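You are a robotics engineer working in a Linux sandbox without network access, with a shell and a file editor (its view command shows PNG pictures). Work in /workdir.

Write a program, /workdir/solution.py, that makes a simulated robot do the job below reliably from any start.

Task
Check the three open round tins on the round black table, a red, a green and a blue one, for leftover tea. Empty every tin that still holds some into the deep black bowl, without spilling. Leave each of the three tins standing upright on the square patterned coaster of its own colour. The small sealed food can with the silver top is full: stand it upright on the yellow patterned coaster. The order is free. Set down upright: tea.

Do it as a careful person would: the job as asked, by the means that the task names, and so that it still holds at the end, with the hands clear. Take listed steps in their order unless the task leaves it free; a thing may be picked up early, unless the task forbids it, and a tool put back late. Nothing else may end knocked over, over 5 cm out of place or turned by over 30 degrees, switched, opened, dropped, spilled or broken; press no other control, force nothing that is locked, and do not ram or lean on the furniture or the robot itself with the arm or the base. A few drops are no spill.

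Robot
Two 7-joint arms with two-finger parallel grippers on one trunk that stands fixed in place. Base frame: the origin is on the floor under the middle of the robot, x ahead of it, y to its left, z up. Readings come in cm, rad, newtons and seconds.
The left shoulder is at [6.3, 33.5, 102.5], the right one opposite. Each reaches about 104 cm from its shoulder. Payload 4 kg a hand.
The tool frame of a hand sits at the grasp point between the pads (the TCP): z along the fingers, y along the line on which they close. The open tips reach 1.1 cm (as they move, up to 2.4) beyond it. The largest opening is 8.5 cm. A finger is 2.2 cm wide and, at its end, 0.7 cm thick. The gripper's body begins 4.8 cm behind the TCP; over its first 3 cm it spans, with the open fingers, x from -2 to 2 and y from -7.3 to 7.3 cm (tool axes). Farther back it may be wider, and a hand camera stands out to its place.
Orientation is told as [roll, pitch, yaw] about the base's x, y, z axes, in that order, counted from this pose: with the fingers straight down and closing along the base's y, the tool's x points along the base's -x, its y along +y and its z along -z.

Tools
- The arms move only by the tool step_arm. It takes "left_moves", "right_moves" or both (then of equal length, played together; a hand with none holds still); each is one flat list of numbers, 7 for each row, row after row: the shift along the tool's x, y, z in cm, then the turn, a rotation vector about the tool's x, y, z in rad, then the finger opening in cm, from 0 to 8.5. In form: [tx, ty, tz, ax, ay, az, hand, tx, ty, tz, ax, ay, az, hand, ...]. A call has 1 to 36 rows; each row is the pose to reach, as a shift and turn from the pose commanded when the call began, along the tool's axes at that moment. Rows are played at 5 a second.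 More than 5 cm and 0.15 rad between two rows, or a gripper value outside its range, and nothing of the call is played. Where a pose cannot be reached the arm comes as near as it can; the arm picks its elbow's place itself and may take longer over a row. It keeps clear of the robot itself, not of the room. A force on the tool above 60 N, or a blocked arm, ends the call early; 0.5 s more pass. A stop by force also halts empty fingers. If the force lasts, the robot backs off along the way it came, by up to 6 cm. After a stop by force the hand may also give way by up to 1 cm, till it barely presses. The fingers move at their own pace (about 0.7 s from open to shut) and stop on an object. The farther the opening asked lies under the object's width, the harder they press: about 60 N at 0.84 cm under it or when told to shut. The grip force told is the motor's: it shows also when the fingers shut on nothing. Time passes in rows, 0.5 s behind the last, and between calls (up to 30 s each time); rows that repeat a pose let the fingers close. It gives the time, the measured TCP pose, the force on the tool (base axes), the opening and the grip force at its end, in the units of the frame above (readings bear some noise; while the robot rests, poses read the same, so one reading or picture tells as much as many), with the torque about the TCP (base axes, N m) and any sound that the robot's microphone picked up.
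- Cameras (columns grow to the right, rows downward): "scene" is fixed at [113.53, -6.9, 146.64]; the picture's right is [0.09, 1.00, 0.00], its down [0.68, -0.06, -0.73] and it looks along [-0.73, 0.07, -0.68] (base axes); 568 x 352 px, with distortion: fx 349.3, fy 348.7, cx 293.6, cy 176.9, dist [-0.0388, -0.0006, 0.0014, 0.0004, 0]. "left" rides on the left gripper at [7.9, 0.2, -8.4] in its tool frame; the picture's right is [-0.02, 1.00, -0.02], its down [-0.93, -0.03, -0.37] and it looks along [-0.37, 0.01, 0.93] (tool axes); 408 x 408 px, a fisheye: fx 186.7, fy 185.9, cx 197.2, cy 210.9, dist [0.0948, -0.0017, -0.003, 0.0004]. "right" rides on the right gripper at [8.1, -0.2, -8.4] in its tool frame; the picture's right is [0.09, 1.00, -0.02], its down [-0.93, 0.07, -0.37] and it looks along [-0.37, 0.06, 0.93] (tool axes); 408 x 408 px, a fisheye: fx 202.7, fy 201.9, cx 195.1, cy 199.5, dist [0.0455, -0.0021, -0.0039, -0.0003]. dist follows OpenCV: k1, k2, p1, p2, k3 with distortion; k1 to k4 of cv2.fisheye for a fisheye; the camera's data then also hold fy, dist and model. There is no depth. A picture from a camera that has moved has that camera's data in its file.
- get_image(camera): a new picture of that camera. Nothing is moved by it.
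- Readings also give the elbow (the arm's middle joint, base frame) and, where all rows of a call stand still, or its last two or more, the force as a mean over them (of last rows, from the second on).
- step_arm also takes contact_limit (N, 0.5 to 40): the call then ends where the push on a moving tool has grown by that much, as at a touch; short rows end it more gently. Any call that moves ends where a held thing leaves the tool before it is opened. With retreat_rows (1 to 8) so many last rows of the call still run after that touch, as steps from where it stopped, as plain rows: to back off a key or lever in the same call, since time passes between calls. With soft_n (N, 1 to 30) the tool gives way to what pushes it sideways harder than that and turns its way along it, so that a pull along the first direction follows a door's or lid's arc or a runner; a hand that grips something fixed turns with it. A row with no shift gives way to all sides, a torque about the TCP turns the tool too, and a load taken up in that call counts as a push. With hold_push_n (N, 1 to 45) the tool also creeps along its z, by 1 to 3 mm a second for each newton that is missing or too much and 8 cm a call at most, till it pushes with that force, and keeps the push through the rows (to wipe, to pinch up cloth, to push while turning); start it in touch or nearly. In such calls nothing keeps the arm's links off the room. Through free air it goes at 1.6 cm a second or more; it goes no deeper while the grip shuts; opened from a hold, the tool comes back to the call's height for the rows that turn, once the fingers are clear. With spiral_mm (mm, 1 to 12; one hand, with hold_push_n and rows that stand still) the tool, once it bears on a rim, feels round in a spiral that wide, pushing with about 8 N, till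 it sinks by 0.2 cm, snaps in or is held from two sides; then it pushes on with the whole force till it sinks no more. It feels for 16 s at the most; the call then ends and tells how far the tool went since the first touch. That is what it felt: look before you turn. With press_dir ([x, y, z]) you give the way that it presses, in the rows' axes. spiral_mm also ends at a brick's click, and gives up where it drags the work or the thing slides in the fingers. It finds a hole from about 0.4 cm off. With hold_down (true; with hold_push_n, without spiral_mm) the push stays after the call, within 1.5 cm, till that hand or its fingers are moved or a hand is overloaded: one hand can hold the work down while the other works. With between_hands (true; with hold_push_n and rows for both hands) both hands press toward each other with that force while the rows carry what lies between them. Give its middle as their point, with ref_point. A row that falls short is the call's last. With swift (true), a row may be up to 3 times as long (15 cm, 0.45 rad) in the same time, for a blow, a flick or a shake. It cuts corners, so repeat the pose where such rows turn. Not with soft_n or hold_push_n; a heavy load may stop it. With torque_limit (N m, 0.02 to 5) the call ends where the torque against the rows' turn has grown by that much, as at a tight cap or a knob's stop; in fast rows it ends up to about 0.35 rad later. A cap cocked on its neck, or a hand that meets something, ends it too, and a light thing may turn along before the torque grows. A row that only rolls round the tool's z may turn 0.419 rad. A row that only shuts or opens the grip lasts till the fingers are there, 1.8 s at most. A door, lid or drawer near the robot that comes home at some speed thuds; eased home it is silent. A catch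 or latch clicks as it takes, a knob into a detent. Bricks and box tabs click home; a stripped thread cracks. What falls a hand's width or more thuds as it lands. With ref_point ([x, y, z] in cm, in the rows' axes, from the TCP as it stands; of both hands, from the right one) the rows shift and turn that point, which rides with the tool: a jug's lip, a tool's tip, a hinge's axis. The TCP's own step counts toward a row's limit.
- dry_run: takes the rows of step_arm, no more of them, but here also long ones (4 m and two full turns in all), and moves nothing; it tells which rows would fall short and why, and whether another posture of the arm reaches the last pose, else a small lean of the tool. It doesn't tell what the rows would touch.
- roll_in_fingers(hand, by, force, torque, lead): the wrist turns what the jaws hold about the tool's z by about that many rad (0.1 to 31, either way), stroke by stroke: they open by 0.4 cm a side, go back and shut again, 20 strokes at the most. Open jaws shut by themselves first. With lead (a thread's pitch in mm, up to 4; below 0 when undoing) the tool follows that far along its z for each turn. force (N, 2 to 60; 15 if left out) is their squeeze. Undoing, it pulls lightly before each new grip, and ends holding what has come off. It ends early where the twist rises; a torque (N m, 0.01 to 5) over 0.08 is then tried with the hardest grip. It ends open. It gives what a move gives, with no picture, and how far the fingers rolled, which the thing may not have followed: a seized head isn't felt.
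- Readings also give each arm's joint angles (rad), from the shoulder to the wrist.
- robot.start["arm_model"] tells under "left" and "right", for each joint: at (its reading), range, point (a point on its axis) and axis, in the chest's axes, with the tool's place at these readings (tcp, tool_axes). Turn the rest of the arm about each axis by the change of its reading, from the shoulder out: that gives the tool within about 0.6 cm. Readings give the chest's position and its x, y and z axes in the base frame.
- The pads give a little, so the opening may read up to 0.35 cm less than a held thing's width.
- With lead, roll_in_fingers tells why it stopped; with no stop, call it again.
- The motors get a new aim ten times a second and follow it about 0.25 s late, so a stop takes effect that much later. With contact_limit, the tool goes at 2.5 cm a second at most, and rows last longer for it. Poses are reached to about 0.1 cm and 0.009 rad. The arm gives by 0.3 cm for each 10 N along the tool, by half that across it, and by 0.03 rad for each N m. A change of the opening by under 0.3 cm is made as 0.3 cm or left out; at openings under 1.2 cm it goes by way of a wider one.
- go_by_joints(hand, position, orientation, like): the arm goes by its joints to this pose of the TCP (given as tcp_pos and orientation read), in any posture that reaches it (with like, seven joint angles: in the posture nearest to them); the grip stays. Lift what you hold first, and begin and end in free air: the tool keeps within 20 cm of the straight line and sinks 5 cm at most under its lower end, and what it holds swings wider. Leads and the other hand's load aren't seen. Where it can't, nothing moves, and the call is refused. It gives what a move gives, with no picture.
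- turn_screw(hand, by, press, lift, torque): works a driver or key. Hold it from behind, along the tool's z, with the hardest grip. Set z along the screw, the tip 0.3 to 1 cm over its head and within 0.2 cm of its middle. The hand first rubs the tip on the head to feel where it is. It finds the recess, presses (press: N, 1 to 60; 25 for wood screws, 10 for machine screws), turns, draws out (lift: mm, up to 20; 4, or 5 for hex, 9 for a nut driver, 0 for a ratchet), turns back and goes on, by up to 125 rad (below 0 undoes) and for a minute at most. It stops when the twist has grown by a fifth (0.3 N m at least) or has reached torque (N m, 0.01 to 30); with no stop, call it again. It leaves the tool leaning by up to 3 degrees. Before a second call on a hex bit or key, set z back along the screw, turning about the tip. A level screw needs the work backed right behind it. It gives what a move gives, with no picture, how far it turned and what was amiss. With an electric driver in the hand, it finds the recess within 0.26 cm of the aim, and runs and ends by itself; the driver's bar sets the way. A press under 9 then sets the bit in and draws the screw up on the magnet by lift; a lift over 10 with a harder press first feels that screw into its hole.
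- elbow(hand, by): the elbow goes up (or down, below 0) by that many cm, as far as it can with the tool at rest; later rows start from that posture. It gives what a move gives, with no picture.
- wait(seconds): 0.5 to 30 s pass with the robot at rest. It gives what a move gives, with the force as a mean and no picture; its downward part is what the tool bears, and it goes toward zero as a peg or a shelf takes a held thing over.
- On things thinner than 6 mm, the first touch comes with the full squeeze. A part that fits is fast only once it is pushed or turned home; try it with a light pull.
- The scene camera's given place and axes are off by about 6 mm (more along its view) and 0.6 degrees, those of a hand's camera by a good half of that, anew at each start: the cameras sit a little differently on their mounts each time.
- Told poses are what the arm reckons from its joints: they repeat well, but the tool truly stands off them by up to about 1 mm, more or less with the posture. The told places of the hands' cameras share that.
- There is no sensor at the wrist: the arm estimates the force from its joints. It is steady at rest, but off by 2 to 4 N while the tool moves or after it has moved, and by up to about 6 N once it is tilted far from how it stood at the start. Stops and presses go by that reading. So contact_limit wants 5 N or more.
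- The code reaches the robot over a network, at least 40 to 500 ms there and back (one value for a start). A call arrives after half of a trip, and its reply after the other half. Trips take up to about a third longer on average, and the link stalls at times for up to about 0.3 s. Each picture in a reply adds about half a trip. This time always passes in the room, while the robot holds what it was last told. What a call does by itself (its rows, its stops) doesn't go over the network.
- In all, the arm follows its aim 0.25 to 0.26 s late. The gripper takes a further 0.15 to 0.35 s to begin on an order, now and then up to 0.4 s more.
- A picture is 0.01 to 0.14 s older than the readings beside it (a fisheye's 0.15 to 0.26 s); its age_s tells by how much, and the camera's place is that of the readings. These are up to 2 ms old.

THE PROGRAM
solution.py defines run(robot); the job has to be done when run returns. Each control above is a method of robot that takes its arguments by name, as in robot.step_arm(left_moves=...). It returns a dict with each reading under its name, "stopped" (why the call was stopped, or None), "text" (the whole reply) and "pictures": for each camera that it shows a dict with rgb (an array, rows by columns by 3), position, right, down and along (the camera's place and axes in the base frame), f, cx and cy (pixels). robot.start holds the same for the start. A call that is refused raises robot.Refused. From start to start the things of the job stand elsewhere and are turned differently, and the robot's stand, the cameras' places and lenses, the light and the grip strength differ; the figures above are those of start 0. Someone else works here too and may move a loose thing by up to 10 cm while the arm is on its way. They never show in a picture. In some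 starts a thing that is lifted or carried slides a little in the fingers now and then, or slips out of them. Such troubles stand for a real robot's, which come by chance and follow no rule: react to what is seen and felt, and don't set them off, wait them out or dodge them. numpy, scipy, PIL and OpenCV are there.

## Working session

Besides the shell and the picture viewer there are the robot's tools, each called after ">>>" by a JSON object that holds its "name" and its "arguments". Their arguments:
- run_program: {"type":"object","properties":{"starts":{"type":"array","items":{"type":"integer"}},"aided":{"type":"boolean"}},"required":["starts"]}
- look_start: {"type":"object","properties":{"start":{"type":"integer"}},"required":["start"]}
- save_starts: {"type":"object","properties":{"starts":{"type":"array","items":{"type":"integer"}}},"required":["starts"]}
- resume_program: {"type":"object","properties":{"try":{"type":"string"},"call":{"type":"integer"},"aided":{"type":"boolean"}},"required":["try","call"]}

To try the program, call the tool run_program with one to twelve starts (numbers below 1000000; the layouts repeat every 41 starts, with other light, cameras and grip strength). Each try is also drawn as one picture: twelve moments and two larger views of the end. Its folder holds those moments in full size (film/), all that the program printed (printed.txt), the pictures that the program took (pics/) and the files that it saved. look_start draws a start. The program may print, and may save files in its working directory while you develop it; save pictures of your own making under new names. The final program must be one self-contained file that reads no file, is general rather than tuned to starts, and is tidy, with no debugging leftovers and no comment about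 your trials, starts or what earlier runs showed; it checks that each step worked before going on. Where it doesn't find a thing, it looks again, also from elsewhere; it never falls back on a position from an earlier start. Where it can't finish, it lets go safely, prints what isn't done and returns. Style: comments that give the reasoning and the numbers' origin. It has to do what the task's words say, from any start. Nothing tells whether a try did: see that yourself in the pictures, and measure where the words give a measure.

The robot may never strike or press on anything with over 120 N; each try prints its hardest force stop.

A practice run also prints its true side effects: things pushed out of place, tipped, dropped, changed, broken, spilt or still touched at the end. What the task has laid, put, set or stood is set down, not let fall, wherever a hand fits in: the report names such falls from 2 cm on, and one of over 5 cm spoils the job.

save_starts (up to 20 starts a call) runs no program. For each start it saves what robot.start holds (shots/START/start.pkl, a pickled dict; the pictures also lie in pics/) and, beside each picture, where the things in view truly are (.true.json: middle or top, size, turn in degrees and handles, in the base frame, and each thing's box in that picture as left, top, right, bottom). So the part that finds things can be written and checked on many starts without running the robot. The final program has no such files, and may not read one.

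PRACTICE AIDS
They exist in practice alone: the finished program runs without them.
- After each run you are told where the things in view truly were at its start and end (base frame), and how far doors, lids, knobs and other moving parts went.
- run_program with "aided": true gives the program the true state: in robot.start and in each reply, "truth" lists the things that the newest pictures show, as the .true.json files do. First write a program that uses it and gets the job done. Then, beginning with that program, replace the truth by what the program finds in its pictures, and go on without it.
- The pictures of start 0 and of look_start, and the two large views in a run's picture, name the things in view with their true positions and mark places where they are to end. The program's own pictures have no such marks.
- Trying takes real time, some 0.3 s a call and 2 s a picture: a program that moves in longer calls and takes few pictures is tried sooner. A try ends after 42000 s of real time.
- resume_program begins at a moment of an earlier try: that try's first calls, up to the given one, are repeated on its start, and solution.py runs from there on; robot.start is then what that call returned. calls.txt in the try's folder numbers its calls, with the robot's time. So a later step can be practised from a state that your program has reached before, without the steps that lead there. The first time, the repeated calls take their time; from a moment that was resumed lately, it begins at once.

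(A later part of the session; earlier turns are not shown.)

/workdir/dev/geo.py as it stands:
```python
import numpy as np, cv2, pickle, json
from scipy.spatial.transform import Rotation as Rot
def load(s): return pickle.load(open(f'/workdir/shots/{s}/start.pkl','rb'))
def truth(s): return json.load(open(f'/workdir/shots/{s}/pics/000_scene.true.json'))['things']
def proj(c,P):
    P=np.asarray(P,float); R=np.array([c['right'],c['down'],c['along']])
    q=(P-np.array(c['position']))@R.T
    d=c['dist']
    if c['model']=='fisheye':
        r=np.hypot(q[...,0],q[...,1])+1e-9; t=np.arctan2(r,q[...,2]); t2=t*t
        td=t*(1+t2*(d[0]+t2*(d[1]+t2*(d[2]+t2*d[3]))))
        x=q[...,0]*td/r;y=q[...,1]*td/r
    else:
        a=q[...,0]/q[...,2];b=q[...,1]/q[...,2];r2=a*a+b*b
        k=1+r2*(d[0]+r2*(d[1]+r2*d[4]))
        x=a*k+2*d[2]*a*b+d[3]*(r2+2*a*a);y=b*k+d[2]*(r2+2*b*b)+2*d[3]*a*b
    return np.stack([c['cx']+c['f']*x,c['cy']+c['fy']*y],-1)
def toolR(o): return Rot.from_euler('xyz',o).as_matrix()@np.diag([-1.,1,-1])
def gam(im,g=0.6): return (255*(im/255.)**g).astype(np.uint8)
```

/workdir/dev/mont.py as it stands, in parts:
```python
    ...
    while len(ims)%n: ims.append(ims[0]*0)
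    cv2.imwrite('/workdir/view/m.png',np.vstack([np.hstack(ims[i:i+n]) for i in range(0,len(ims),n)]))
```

```bash
cd /workdir/runs/002_start12; ls . pics film | tr '\n' ' '; grep -vE '^(left_|right_|chest|time_s)' printed.txt | cut -c1-700; grep -E 'right_(force|grasp|open)' printed.txt | tr '\n' ' '; head -c 600 calls.txt
```

```text
.: calls.txt film film.png pics printed.txt solution.py  film: 00_0s.png 01_7s.png 02_13s.png 03_18s.png 04_24s.png 05_31s.png 06_42s.png 07_43s.png 08_51s.png 09_57s.png 10_62s.png 11_62s.png  pics: 000_left.json 000_left.png 000_right.json 000_right.png 000_scene.json 000_scene.png 004_right.json 004_right.png 008_right.json 008_right.png 011_right.json 011_right.png 015_right.json 015_right.png 017_right.json 017_right.png 021_right.json 021_right.png 024_right.json 024_right.png 026_right.json 026_right.png 029_right.json 029_right.png 031_right.json 031_right.png 034_right.json 034_right.png 035_left.json 035_left.png 036_scene.json 036_scene.png 040_right.json 040_right.png left 2.3 [ 30.    28.   128.    -2.62   0.  ] err [-0.03  0.01 -0.01] 0.005 [0.058, -0.08, -0.119, 1.169, -0.012, 2.047, 2.436] [2.59, 33.7, 144.4] [1.5, 0.2, -0.9] 8.53 None []
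left joints allow a turn about the tool's z of: [0.698, -5.411]
right 7.4 [ 42.    -8.   105.     0.52   0.26] err [ 0.04 -0.01  0.03] 0.004 [0.3, 0.161, -0.375, 1.717, 0.112, 1.019, -0.182] [12.41, -31.59, 144.1] [0.2, 0.5, -1.0] 8.53 None []
taken dict_keys(['stopped', 'text', 'taken', 'truth', 'pictures'])
{'stopped': None, 'text': 'right hand would fall short: row 3 (row 3: joint 4 at its end (1 is at the shoulder); short by 30.6 cm and 0.0 rad; no clear posture reaches the last pose from here)', 'right hand would fall short': 'row 3 (row 3: joint 4 at its end (1 is at the shoulder); short by 30.6 cm and 0.0 rad; no clear posture reaches the last pose from here)', 'truth': [{'name': 'thyme tea caddy', 'centre': [62.8, -19.1, 77.0], 'size': [7.6, 7.6, 10.0], 'yaw': 89.0, 'tilt': 0, 'foot_top_z': [72.0, 82.0]}, {'name': 'deep bowl', 'centre': [55.2, -1.6, 77.5], 'size': [19.0, 18.5, 11.0], 'yaw': 28.0, 'tilt': 0, 'foot_top_z': [72.0, 83.0]}, {'name': 'carpet-pattern coaster', 'centre': [74.2, -
{'stopped': None, 'text': 'every row is in reach', 'every row is in reach': '', 'truth': [{'name': 'thyme tea caddy', 'centre': [62.8, -19.1, 77.0], 'size': [7.6, 7.6, 10.0], 'yaw': 89.0, 'tilt': 0, 'foot_top_z': [72.0, 82.0]}, {'name': 'deep bowl', 'centre': [55.2, -1.6, 77.5], 'size': [19.0, 18.5, 11.0], 'yaw': 28.0, 'tilt': 0, 'foot_top_z': [72.0, 83.0]}, {'name': 'carpet-pattern coaster', 'centre': [74.2, -8.8, 72.2], 'size': [8.8, 8.8, 0.5], 'yaw': -76.0, 'tilt': 0, 'foot_top_z': [72.0, 72.5]}, {'name': 'green tea caddy', 'centre': [48.8, -18.7, 77.0], 'size': [7.6, 7.6, 10.0], 'yaw': 89.0, 'tilt': 0, 'foot_top_z': [72.0, 82.0]}, {'name': 'carpet-pattern coaster', 'centre': [37.9, -8.3,
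right 10.5 [ 62.8  -19.1   93.5    1.4    0.52] err [0.03 0.02 0.01] 0.006 [-0.405, 0.801, -0.717, 1.361, -0.019, 0.965, 1.304] [33.29, -45.4, 131.98] [-0.4, 2.1, -0.8] 8.53 None []
right 12.8 [ 62.8  -19.1   85.5    1.4    0.52] err [0.01 0.03 0.02] 0.005 [-0.394, 0.909, -0.684, 1.449, 0.014, 0.791, 1.346] [36.1, -46.3, 128.69] [-0.2, 2.0, -0.2] 8.53 None []
right 16.4 [ 62.8  -19.1   79.5    1.4    0.52] err [-0.01  0.06  0.02] 0.005 [-0.384, 1.007, -0.66, 1.48, 0.042, 0.677, 1.377] [38.51, -46.89, 125.3] [0.4, 1.3, 0.0] 8.53 None []
right joints allow a turn about the tool's z of: [5.236, -2.443]
right 18.4 [ 62.8  -19.1   79.5    1.4    0.52] err [-0.01  0.05  0.05] 0.005 [-0.384, 1.005, -0.66, 1.48, 0.04, 0.677, 1.377] [38.51, -46.89, 125.3] [0.9, 2.3, 0.5] 7.48 None []
right joints allow a turn about the tool's z of: [5.236, -2.443]
right 21.4 [ 62.8  -19.1   93.5    1.4    0.52] err [ 0.02 -0.01  0.07] 0.004 [-0.405, 0.799, -0.717, 1.363, -0.016, 0.965, 1.297] [33.21, -45.4, 132.1] [0.2, 1.2, -4.2] 7.48 None []
right joints allow a turn about the tool's z of: [4.887, -2.443]
[{'name': 'thyme tea caddy', 'centre': [62.8, -19.2, 91.0], 'size': [7.6, 7.6, 10.0], 'yaw': 88.0, 'tilt': 0, 'foot_top_z': [86.0, 96.0]}, {'name': 'deep bowl', 'centre': [55.2, -1.6, 77.5], 'size': [19.0, 18.5, 11.0], 'yaw': 28.0, 'tilt': 0, 'foot_top_z': [72.0, 83.0]}, {'name': 'carpet-pattern coaster', 'centre': [74.2, -8.8, 72.2], 'size': [8.8, 8.8, 0.5], 'yaw': -76.0, 'tilt': 0, 'foot_top_z': [72.0, 72.5]}, {'name': 'green tea caddy', 'centre': [48.8, -18.7, 77.0], 'size': [7.6, 7.6, 10.0], 'yaw': 89.0, 'tilt': 0, 'foot_top_z': [72.0, 82.0]}, {'name': 'carpet-pattern coaster', 'centre': [37.9, -8.3, 72.2], 'size': [8.8, 8.8, 0.5], 'yaw': -85.0, 'tilt': 0, 'foot_top_z': [72.0, 72.5]}, {'
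right 23.9 [54.11 -7.8  92.5   1.4   0.52] err [-0.01 -0.01 -0.04] 0.005 [-0.246, 0.665, -0.731, 1.672, -0.054, 0.681, 1.119] [30.73, -39.91, 135.8] [-0.2, 1.4, -3.5] 7.48 None []
right 27.7 [ 6.060e+01 -6.130e+00  9.332e+01  2.440e+00 -9.000e-02] err [ 0.06 -0.03  0.08] 0.004 [0.237, 0.857, -0.609, 1.04, 0.546, 1.361, 1.663] [36.8, -26.2, 130.3] [-0.3, 0.0, -1.7] 7.48 None []
right 30.6 [60.23 -5.82 92.04  2.44 -0.52] err [ 0.04  0.09 -0.05] 0.003 [0.513, 0.787, -0.396, 1.297, 0.873, 1.215, 1.278] [32.09, -19.0, 132.39] [0.1, 0.2, -0.4] 7.48 None []
lbow: [32.09, -19.0, 132.39]
right joints allow a turn about the tool's z of: [5.585, -1.92]
[{'name': 'thyme tea caddy', 'centre': [62.0, -7.2, 90.7], 'size': [7.6, 7.6, 10.0], 'yaw': 157.0, 'tilt': 60, 'foot_top_z': [84.5, 97.0]}, {'name': 'deep bowl', 'centre': [55.2, -1.6, 77.5], 'size': [19.0, 18.5, 11.0], 'yaw': 28.0, 'tilt': 0, 'foot_top_z': [72.0, 83.0]}]
right 33.6 [59.72 -5.39 90.61  2.44 -0.79] err [-0.02 -0.01  0.01] 0.004 [0.7, 0.834, -0.26, 1.395, 1.072, 1.232, 1.012] [30.1, -13.41, 130.89] [0.6, 1.0, -0.8] 7.48 None []
ight_elbow: [30.1, -13.41, 130.89]
right joints allow a turn about the tool's z of: [5.411, -2.094]
[{'name': 'thyme tea caddy', 'centre': [61.7, -7.0, 90.0], 'size': [7.6, 7.6, 10.0], 'yaw': 170.0, 'tilt': 75, 'foot_top_z': [84.5, 95.5]}, {'name': 'deep bowl', 'centre': [55.2, -1.6, 77.5], 'size': [19.0, 18.5, 11.0], 'yaw': 28.0, 'tilt': 0, 'foot_top_z': [72.0, 83.0]}]
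right 36.6 [59.03 -4.81 91.3   2.44 -1.05] err [ 0.04 -0.01 -0.03] 0.003 [0.867, 0.913, -0.145, 1.426, 1.218, 1.342, 0.82] [27.89, -8.0, 128.29] [-0.9, -1.1, -2.6] 7.48 None []
right joints allow a turn about the tool's z of: [5.411, -2.269]
[{'name': 'thyme tea caddy', 'centre': [61.1, -6.5, 91.3], 'size': [7.6, 7.6, 10.0], 'yaw': -130.0, 'tilt': 90, 'foot_top_z': [87.0, 95.6]}, {'name': 'deep bowl', 'centre': [55.2, -1.6, 77.5], 'size': [19.0, 18.5, 11.0], 'yaw': 28.0, 'tilt': 0, 'foot_top_z': [72.0, 83.0]}]
right 39.5 [58.5  -4.37 91.68  2.44 -1.22] err [0.   0.04 0.01] 0.004 [0.96, 0.99, -0.075, 1.421, 1.286, 1.436, 0.726] [26.59, -4.51, 125.59] [0.5, -1.2, -1.3] 7.48 None []
ight_elbow: [26.59, -4.51, 125.59]
right joints allow a turn about the tool's z of: [5.236, -2.269]
[{'name': 'thyme tea caddy', 'centre': [60.5, -6.0, 92.2], 'size': [7.6, 7.6, 10.0], 'yaw': -81.0, 'tilt': 100, 'foot_top_z': [87.1, 97.3]}, {'name': 'deep bowl', 'centre': [55.2, -1.6, 77.5], 'size': [19.0, 18.5, 11.0], 'yaw': 28.0, 'tilt': 0, 'foot_top_z': [72.0, 83.0]}]
right 42.5 [57.92 -3.88 91.93  2.44 -1.4 ] err [0.06 0.05 0.03] 0.005 [1.037, 1.086, -0.003, 1.398, 1.339, 1.534, 0.648] [25.39, -1.21, 122.11] [-0.7, -1.1, 0.0] 7.48 None []
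ight_elbow: [25.39, -1.21, 122.11]
right joints allow a turn about the tool's z of: [5.236, -2.443]
[{'name': 'thyme tea caddy', 'centre': [59.9, -5.4, 92.9], 'size': [7.6, 7.6, 10.0], 'yaw': -63.0, 'tilt': 110, 'foot_top_z': [87.1, 98.6]}, {'name': 'deep bowl', 'centre': [55.2, -1.6, 77.5], 'size': [19.0, 18.5, 11.0], 'yaw': 28.0, 'tilt': 0, 'foot_top_z': [72.0, 83.0]}]
right 47.0 [ 6.060e+01 -6.130e+00  9.332e+01  2.440e+00 -9.000e-02] err [0.04 0.01 0.02] 0.005 [0.244, 0.85, -0.585, 1.044, 0.524, 1.349, 1.674] [36.6, -26.01, 130.5] [-1.2, 0.6, -2.5] 7.48 None []
right 50.6 [54.11 -7.8  92.5   1.4   0.52] err [0.05 0.02 0.04] 0.003 [-0.241, 0.66, -0.724, 1.672, -0.059, 0.677, 1.124] [30.62, -39.7, 136.02] [1.4, 2.3, -2.7] 7.48 None []
right 52.6 [ 62.8  -19.1   93.5    1.4    0.52] err [0.01 0.02 0.06] 0.003 [-0.403, 0.796, -0.714, 1.367, -0.016, 0.96, 1.304] [33.1, -45.31, 132.2] [-0.7, 1.6, -1.4] 7.48 None []
right 54.5 [ 62.8  -19.1   81.     1.4    0.52] err [ 0.01  0.06 -0.06] 0.001 [-0.386, 0.981, -0.665, 1.477, 0.037, 0.702, 1.372] [37.91, -46.69, 126.22] [-0.3, 0.4, -1.8] 7.48 None []
right 57.2 [ 62.8  -19.1   78.5    1.4    0.52] err [0.04 0.06 1.08] 0.002 [-0.382, 1.005, -0.66, 1.478, 0.042, 0.679, 1.379] [38.49, -46.8, 125.3] [2.0, 1.7, 0.9] 7.48 stopped in row 10 (right hand): the force on the tool changed by as much as was asked; the commanded pose now lies on the row's line, as far along as the tool got []
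right joints allow a turn about the tool's z of: [5.236, -2.443]
stopped in row 10 (right hand): the force on the tool changed by as much as was asked; the commanded pose now lies on the row's line, as far along as the tool got
right joints allow a turn about the tool's z of: [5.236, -2.443]
right joints allow a turn about the tool's z of: [5.236, -2.443]
right 62.2 [ 62.8  -19.1   93.5    1.4    0.52] err [-0.07 -0.08  0.05] 0.002 [-0.407, 0.798, -0.719, 1.367, -0.014, 0.963, 1.3] [33.09, -45.38, 132.21] [0.5, 1.0, -3.8] 7.48 None []
right_force: [-0.4, 0.7, 0.6] right_opening: 8.53 right_grasp_force: 0.0 right_force: [0.4, 1.3, 0.0] right_opening: 8.53 right_grasp_force: 0.0 right_force: [0.9, 2.3, 0.5] right_opening: 7.48 right_grasp_force: 19.4 right_force: [0.2, 1.2, -4.2] right_opening: 7.48 right_grasp_force: 19.6 right_force: [2.0, 1.7, 0.9] right_opening: 7.48 right_grasp_force: 19.8 right_force: [2.0, 1.7, 0.8] right_opening: 7.48 right_grasp_force: 19.5 right_force: [1.9, 1.6, 0.5] right_opening: 8.53 right_grasp_force: 0.1 1 2.3 s step_arm
2 7.4 s step_arm
3 7.5 s get_image
4 7.8 s dry_run
5 8.0 s dry_run
6 10.5 s step_arm
7 10.7 s get_image
8 12.8 s step_arm
9 13.0 s get_image
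10 16.4 s step_arm
11 18.4 s step_arm
12 18.6 s get_image
13 21.4 s step_arm
14 21.5 s get_image
15 23.9 s step_arm
16 27.7 s step_arm
17 27.9 s get_image
18 30.6 s step_arm
19 30.8 s get_image
20 33.6 s step_arm
21 33.8 s get_image
22 36.6 s step_arm
23 36.7 s get_image
24 39.5 s step_arm
25 39.7 s get_image
26 42.5 s step_arm
27 42.6 s get_image
28 42.9 s get_image
29 43.2 s get_image
30 47.0 s step_arm
31 50.6 s step_arm
32 50.8 s get_
```

View /workdir/runs/002_start12/film.png

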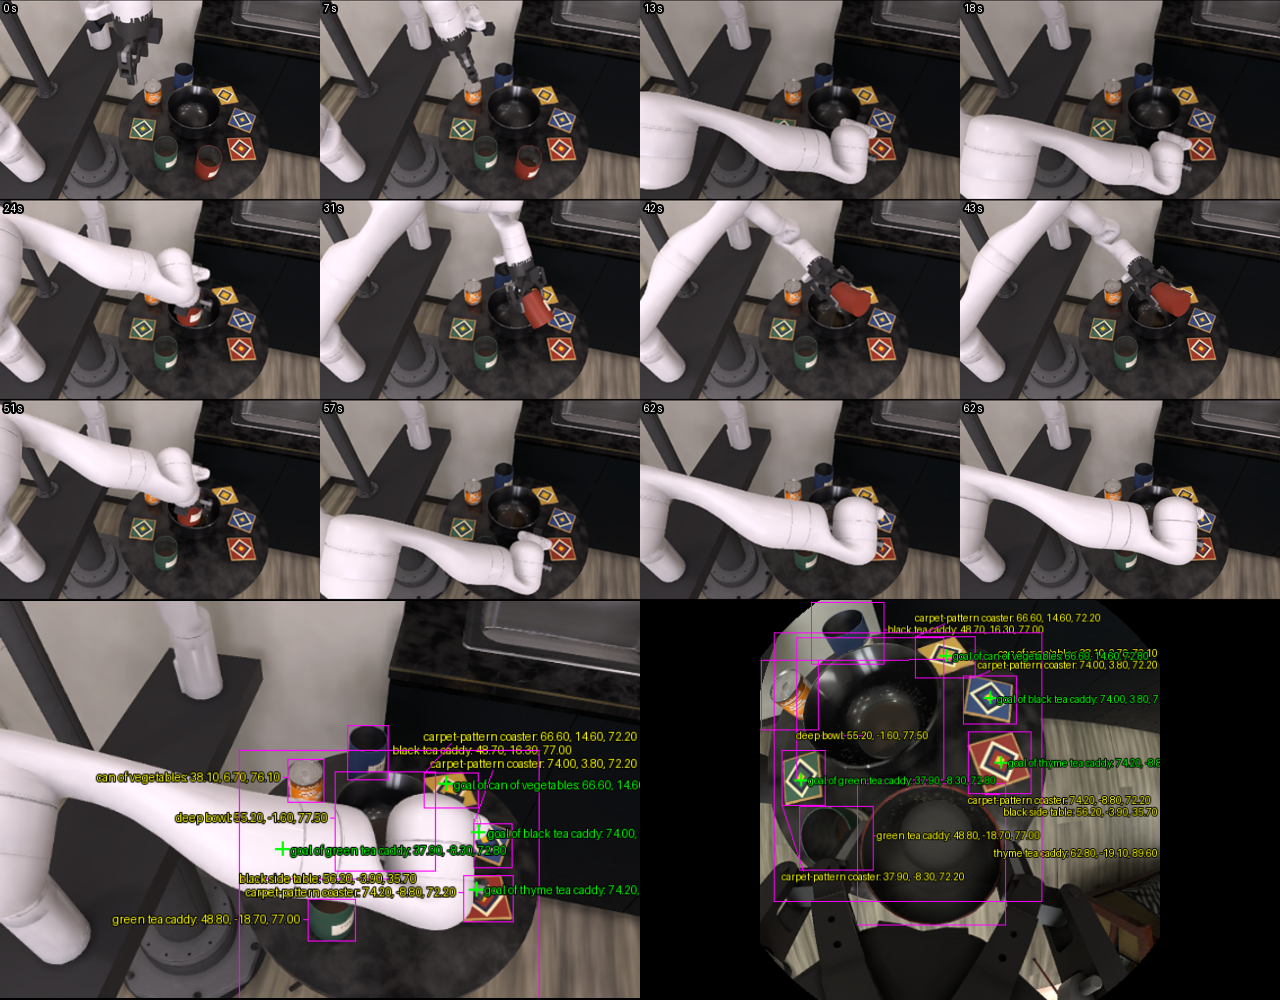

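```bash
cd /workdir; cat > dev/pm.py <<'E'
import sys,glob,cv2,numpy as np
from geo import gam
fs=sys.argv[2:]; n=int(sys.argv[1]); ims=[]
for f in fs:
    im=cv2.imread(f); o=np.zeros((408,408,3),np.uint8)
    if im.shape[1]>408: im=im[:,80:488]
    o[:im.shape[0]]=gam(im,.7); cv2.putText(o,f.split('/')[-1][:-4],(3,15),0,.5,(0,255,255),1); ims.append(o)
while len(ims)%n: ims.append(ims[0]*0)
cv2.imwrite('/workdir/view/m.png',np.vstack([np.hstack(ims[i:i+n]) for i in range(0,len(ims),n)]))
E
cd runs/002_start12/pics; python3 /workdir/dev/pm.py 4 0{04,08,11,15,21,24,26,29,31,34,40}_right.png 035_left.png; cat 004_right.json
```

```text
{"position": [46.92, -5.77, 115.11], "right": [0.5834, -0.8104, 0.0527], "down": [-0.8026, -0.5655, 0.1898], "along": [-0.1241, -0.1531, -0.9804], "f": 202.2, "cx": 201.4, "cy": 204.0, "fy": 201.4, "dist": [0.0726, 0.0062, -0.0017, 0.0005], "model": "fisheye", "age_s": 0.231}
```

View /workdir/view/m.png

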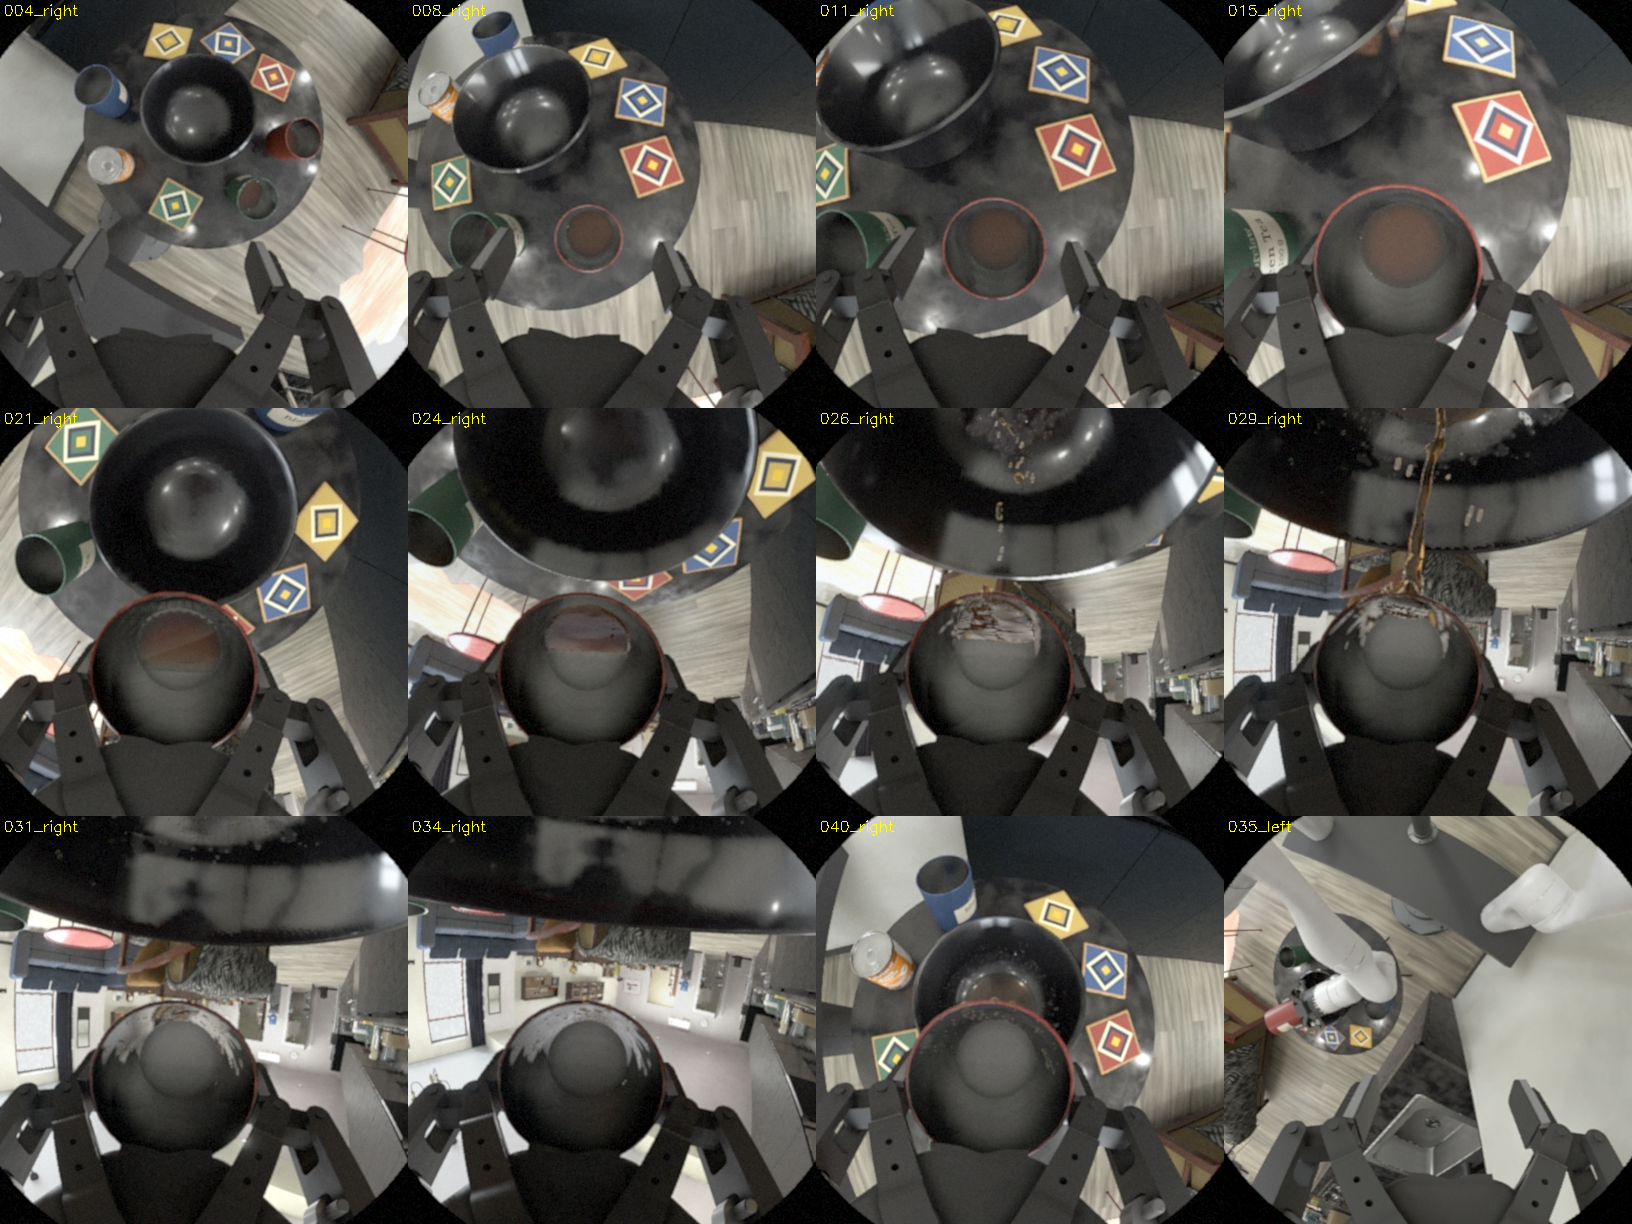

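```bash
cd /workdir; cat >> dev/geo.py <<'E'
def pic(f):
    c=json.load(open(f+'.json')); c['rgb']=cv2.imread(f+'.png')[:,:,::-1].copy(); return c
def ortho(c,x0,y0,z,half,step,yaw=0):
    a=np.arange(-half,half+1e-6,step); U,V=np.meshgrid(a,a)
    P=np.stack([x0+U*np.cos(yaw)-V*np.sin(yaw),y0+U*np.sin(yaw)+V*np.cos(yaw),z+0*U],-1)
    uv=proj(c,P).astype(np.float32)
    return cv2.remap(c['rgb'],uv[...,0],uv[...,1],cv2.INTER_CUBIC)
def ray(c,u,v):
    K=np.array([[c['f'],0,c['cx']],[0,c['fy'],c['cy']],[0,0,1.]]);p=np.array([[[u,v]]],float)
    n=(cv2.fisheye.undistortPoints(p,K,np.array(c['dist'])) if c['model']=='fisheye' else cv2.undistortPoints(p,K,np.array(c['dist'])))[0,0]
    return n[0]*np.array(c['right'])+n[1]*np.array(c['down'])+np.array(c['along'])
def atz(c,u,v,z):
    r=ray(c,u,v);p=np.array(c['position']);return p+r*(z-p[2])/r[2]
E
python3 - <<'E'
import sys; sys.path.insert(0,'dev')
from geo import *
P='runs/002_start12/pics/'
a=ortho(pic(P+'015_right'),74.2,-8.8,72.5,5.5,.025,np.radians(-76))
b=ortho(pic(P+'021_right'),66.6,14.6,72.5,5.5,.025,np.radians(113))
c=ortho(pic(P+'011_right'),74.0,3.8,72.5,5.5,.025,np.radians(76))
m=np.hstack([a,b,c])[:,:,::-1].copy()
cv2.imwrite('view/m.png',m)
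for im in (a,b):
    g=im.min(2).astype(float); w=g>150; yy,xx=np.nonzero(w); cx,cy=int(xx.mean()),int(yy.mean()); print(cx,cy)
    Y,X=np.mgrid[:441,:441]; L1=(abs(X-cx)+abs(Y-cy))*.025; Li=np.maximum(abs(X-cx),abs(Y-cy))*.025
    print('L1',[(round(float(r),1),*im[abs(L1-r)<.05].mean(0).astype(int).tolist()) for r in np.arange(0.2,4.6,.2)])
    print('Li',[(round(float(r),1),*im[(abs(Li-r)<.03)&((L1>5)|(L1<1.5))].mean(0).astype(int).tolist()) for r in np.r_[.4:1.1:.1,3.7:4.8:.1]])
# counter corner / edge, in the frame of the two right tins
for s,(u,v),(u2,v2) in ((14,(1515-1136,163),(1700-1136,345)),(15,(391,489-352),(566,625-352)),(12,(347,62),(566,97)),(13,(983-568,186),(1030-568,350))):
    c=load(s)['pictures']['scene'];t=truth(s);g=np.array(t[3]['centre']);r=np.array(t[0]['centre']);e=(r-g)/np.linalg.norm(r-g);M=np.array([e,[-e[1],e[0],0],[0,0,1]])
    print(s,[ (z,np.round((M@(atz(c,u,v,z)-g))[:2]-[7,15],1).tolist(),np.round((M@(atz(c,u2,v2,z)-g))[:2]-[7,15],1).tolist()) for z in (86,90,94)])
for s,(u,v),(u2,v2) in ((0,(258,110),(258,160)),(3,(287,510-408),(284,550-408)),(7,(693-408,900-816),(688-408,955-816)),(4,(680-408,460-408),(680-408,540-408))):
    c=load(s)['pictures']['left'];print('wall',s,atz(c,u,v,5).round(),atz(c,u2,v2,5).round(),truth(s)[3]['centre'])
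E
```

```text
240 209
L1 [(0.2, 228, 156, 116), (0.4, 233, 167, 126), (0.6, 233, 166, 127), (0.8, 228, 159, 123), (1.0, 219, 152, 121), (1.2, 204, 142, 118), (1.4, 188, 129, 112), (1.6, 181, 123, 110), (1.8, 182, 128, 117), (2.0, 189, 140, 133), (2.2, 189, 146, 143), (2.4, 183, 145, 146), (2.6, 181, 147, 150), (2.8, 189, 151, 152), (3.0, 189, 146, 146), (3.2, 194, 151, 150), (3.4, 207, 166, 163), (3.6, 207, 164, 158), (3.8, 204, 156, 146), (4.0, 210, 158, 145), (4.2, 214, 156, 139), (4.4, 210, 147, 129)]
Li [(0.4, 231, 164, 125), (0.5, 229, 162, 125), (0.6, 224, 158, 124), (0.7, 216, 152, 122), (0.8, 212, 148, 120), (0.9, 207, 144, 118), (1.0, 202, 138, 115), (3.7, 221, 154, 118), (3.8, 202, 138, 106), (3.9, 184, 122, 94), (4.0, 173, 112, 89), (4.1, 163, 105, 86), (4.2, 154, 101, 84), (4.3, 150, 103, 87), (4.4, 150, 110, 92), (4.5, 149, 115, 96), (4.6, 145, 118, 97), (4.7, 137, 118, 96)]
226 224
L1 [(0.2, 252, 202, 58), (0.4, 252, 202, 62), (0.6, 249, 201, 68), (0.8, 241, 196, 72), (1.0, 230, 188, 74), (1.2, 220, 180, 77), (1.4, 214, 177, 82), (1.6, 210, 176, 89), (1.8, 200, 169, 94), (2.0, 175, 150, 91), (2.2, 126, 109, 75), (2.4, 86, 77, 62), (2.6, 79, 75, 67), (2.8, 114, 111, 97), (3.0, 174, 169, 143), (3.2, 221, 216, 177), (3.4, 249, 242, 190), (3.6, 252, 240, 178), (3.8, 240, 218, 149), (4.0, 223, 195, 119), (4.2, 208, 176, 96), (4.4, 198, 165, 86)]
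Li [(0.4, 249, 201, 67), (0.5, 244, 197, 70), (0.6, 236, 192, 72), (0.7, 229, 187, 75), (0.8, 224, 184, 77), (0.9, 220, 181, 78), (1.0, 217, 179, 79), (3.7, 206, 171, 87), (3.8, 201, 167, 88), (3.9, 193, 159, 88), (4.0, 182, 149, 86), (4.1, 167, 137, 83), (4.2, 149, 121, 77), (4.3, 125, 102, 67), (4.4, 98, 80, 53), (4.5, 73, 59, 41), (4.6, 53, 44, 32), (4.7, 42, 36, 28)]
14 [(86, [-12.3, 36.6], [55.7, 43.8]), (90, [-6.4, 33.4], [57.8, 40.2]), (94, [-0.4, 30.2], [60.0, 36.5])]
15 [(86, [-8.9, 36.7], [43.1, 33.0]), (90, [-3.9, 31.3], [44.1, 27.8]), (94, [1.0, 25.9], [45.0, 22.7])]
12 [(86, [-5.7, 35.3], [45.0, 36.6]), (90, [-5.2, 30.3], [42.7, 31.5]), (94, [-4.8, 25.2], [40.3, 26.4])]
13 [(86, [-6.9, 34.5], [30.9, 38.9]), (90, [-4.0, 32.9], [31.7, 37.1]), (94, [-1.2, 31.3], [32.6, 35.2])]
wall 0 [ 9. 52.  5.] [41. 53.  5.] [47.8, -17.6, 77.6]
wall 3 [11. 58.  5.] [36. 59.  5.] [44.2, -12.3, 78.0]
wall 7 [13. 57.  5.] [48. 57.  5.] [44.5, -20.0, 77.4]
wall 4 [ 4. 62.  5.] [49. 61.  5.] [50.0, -10.8, 76.6]
```

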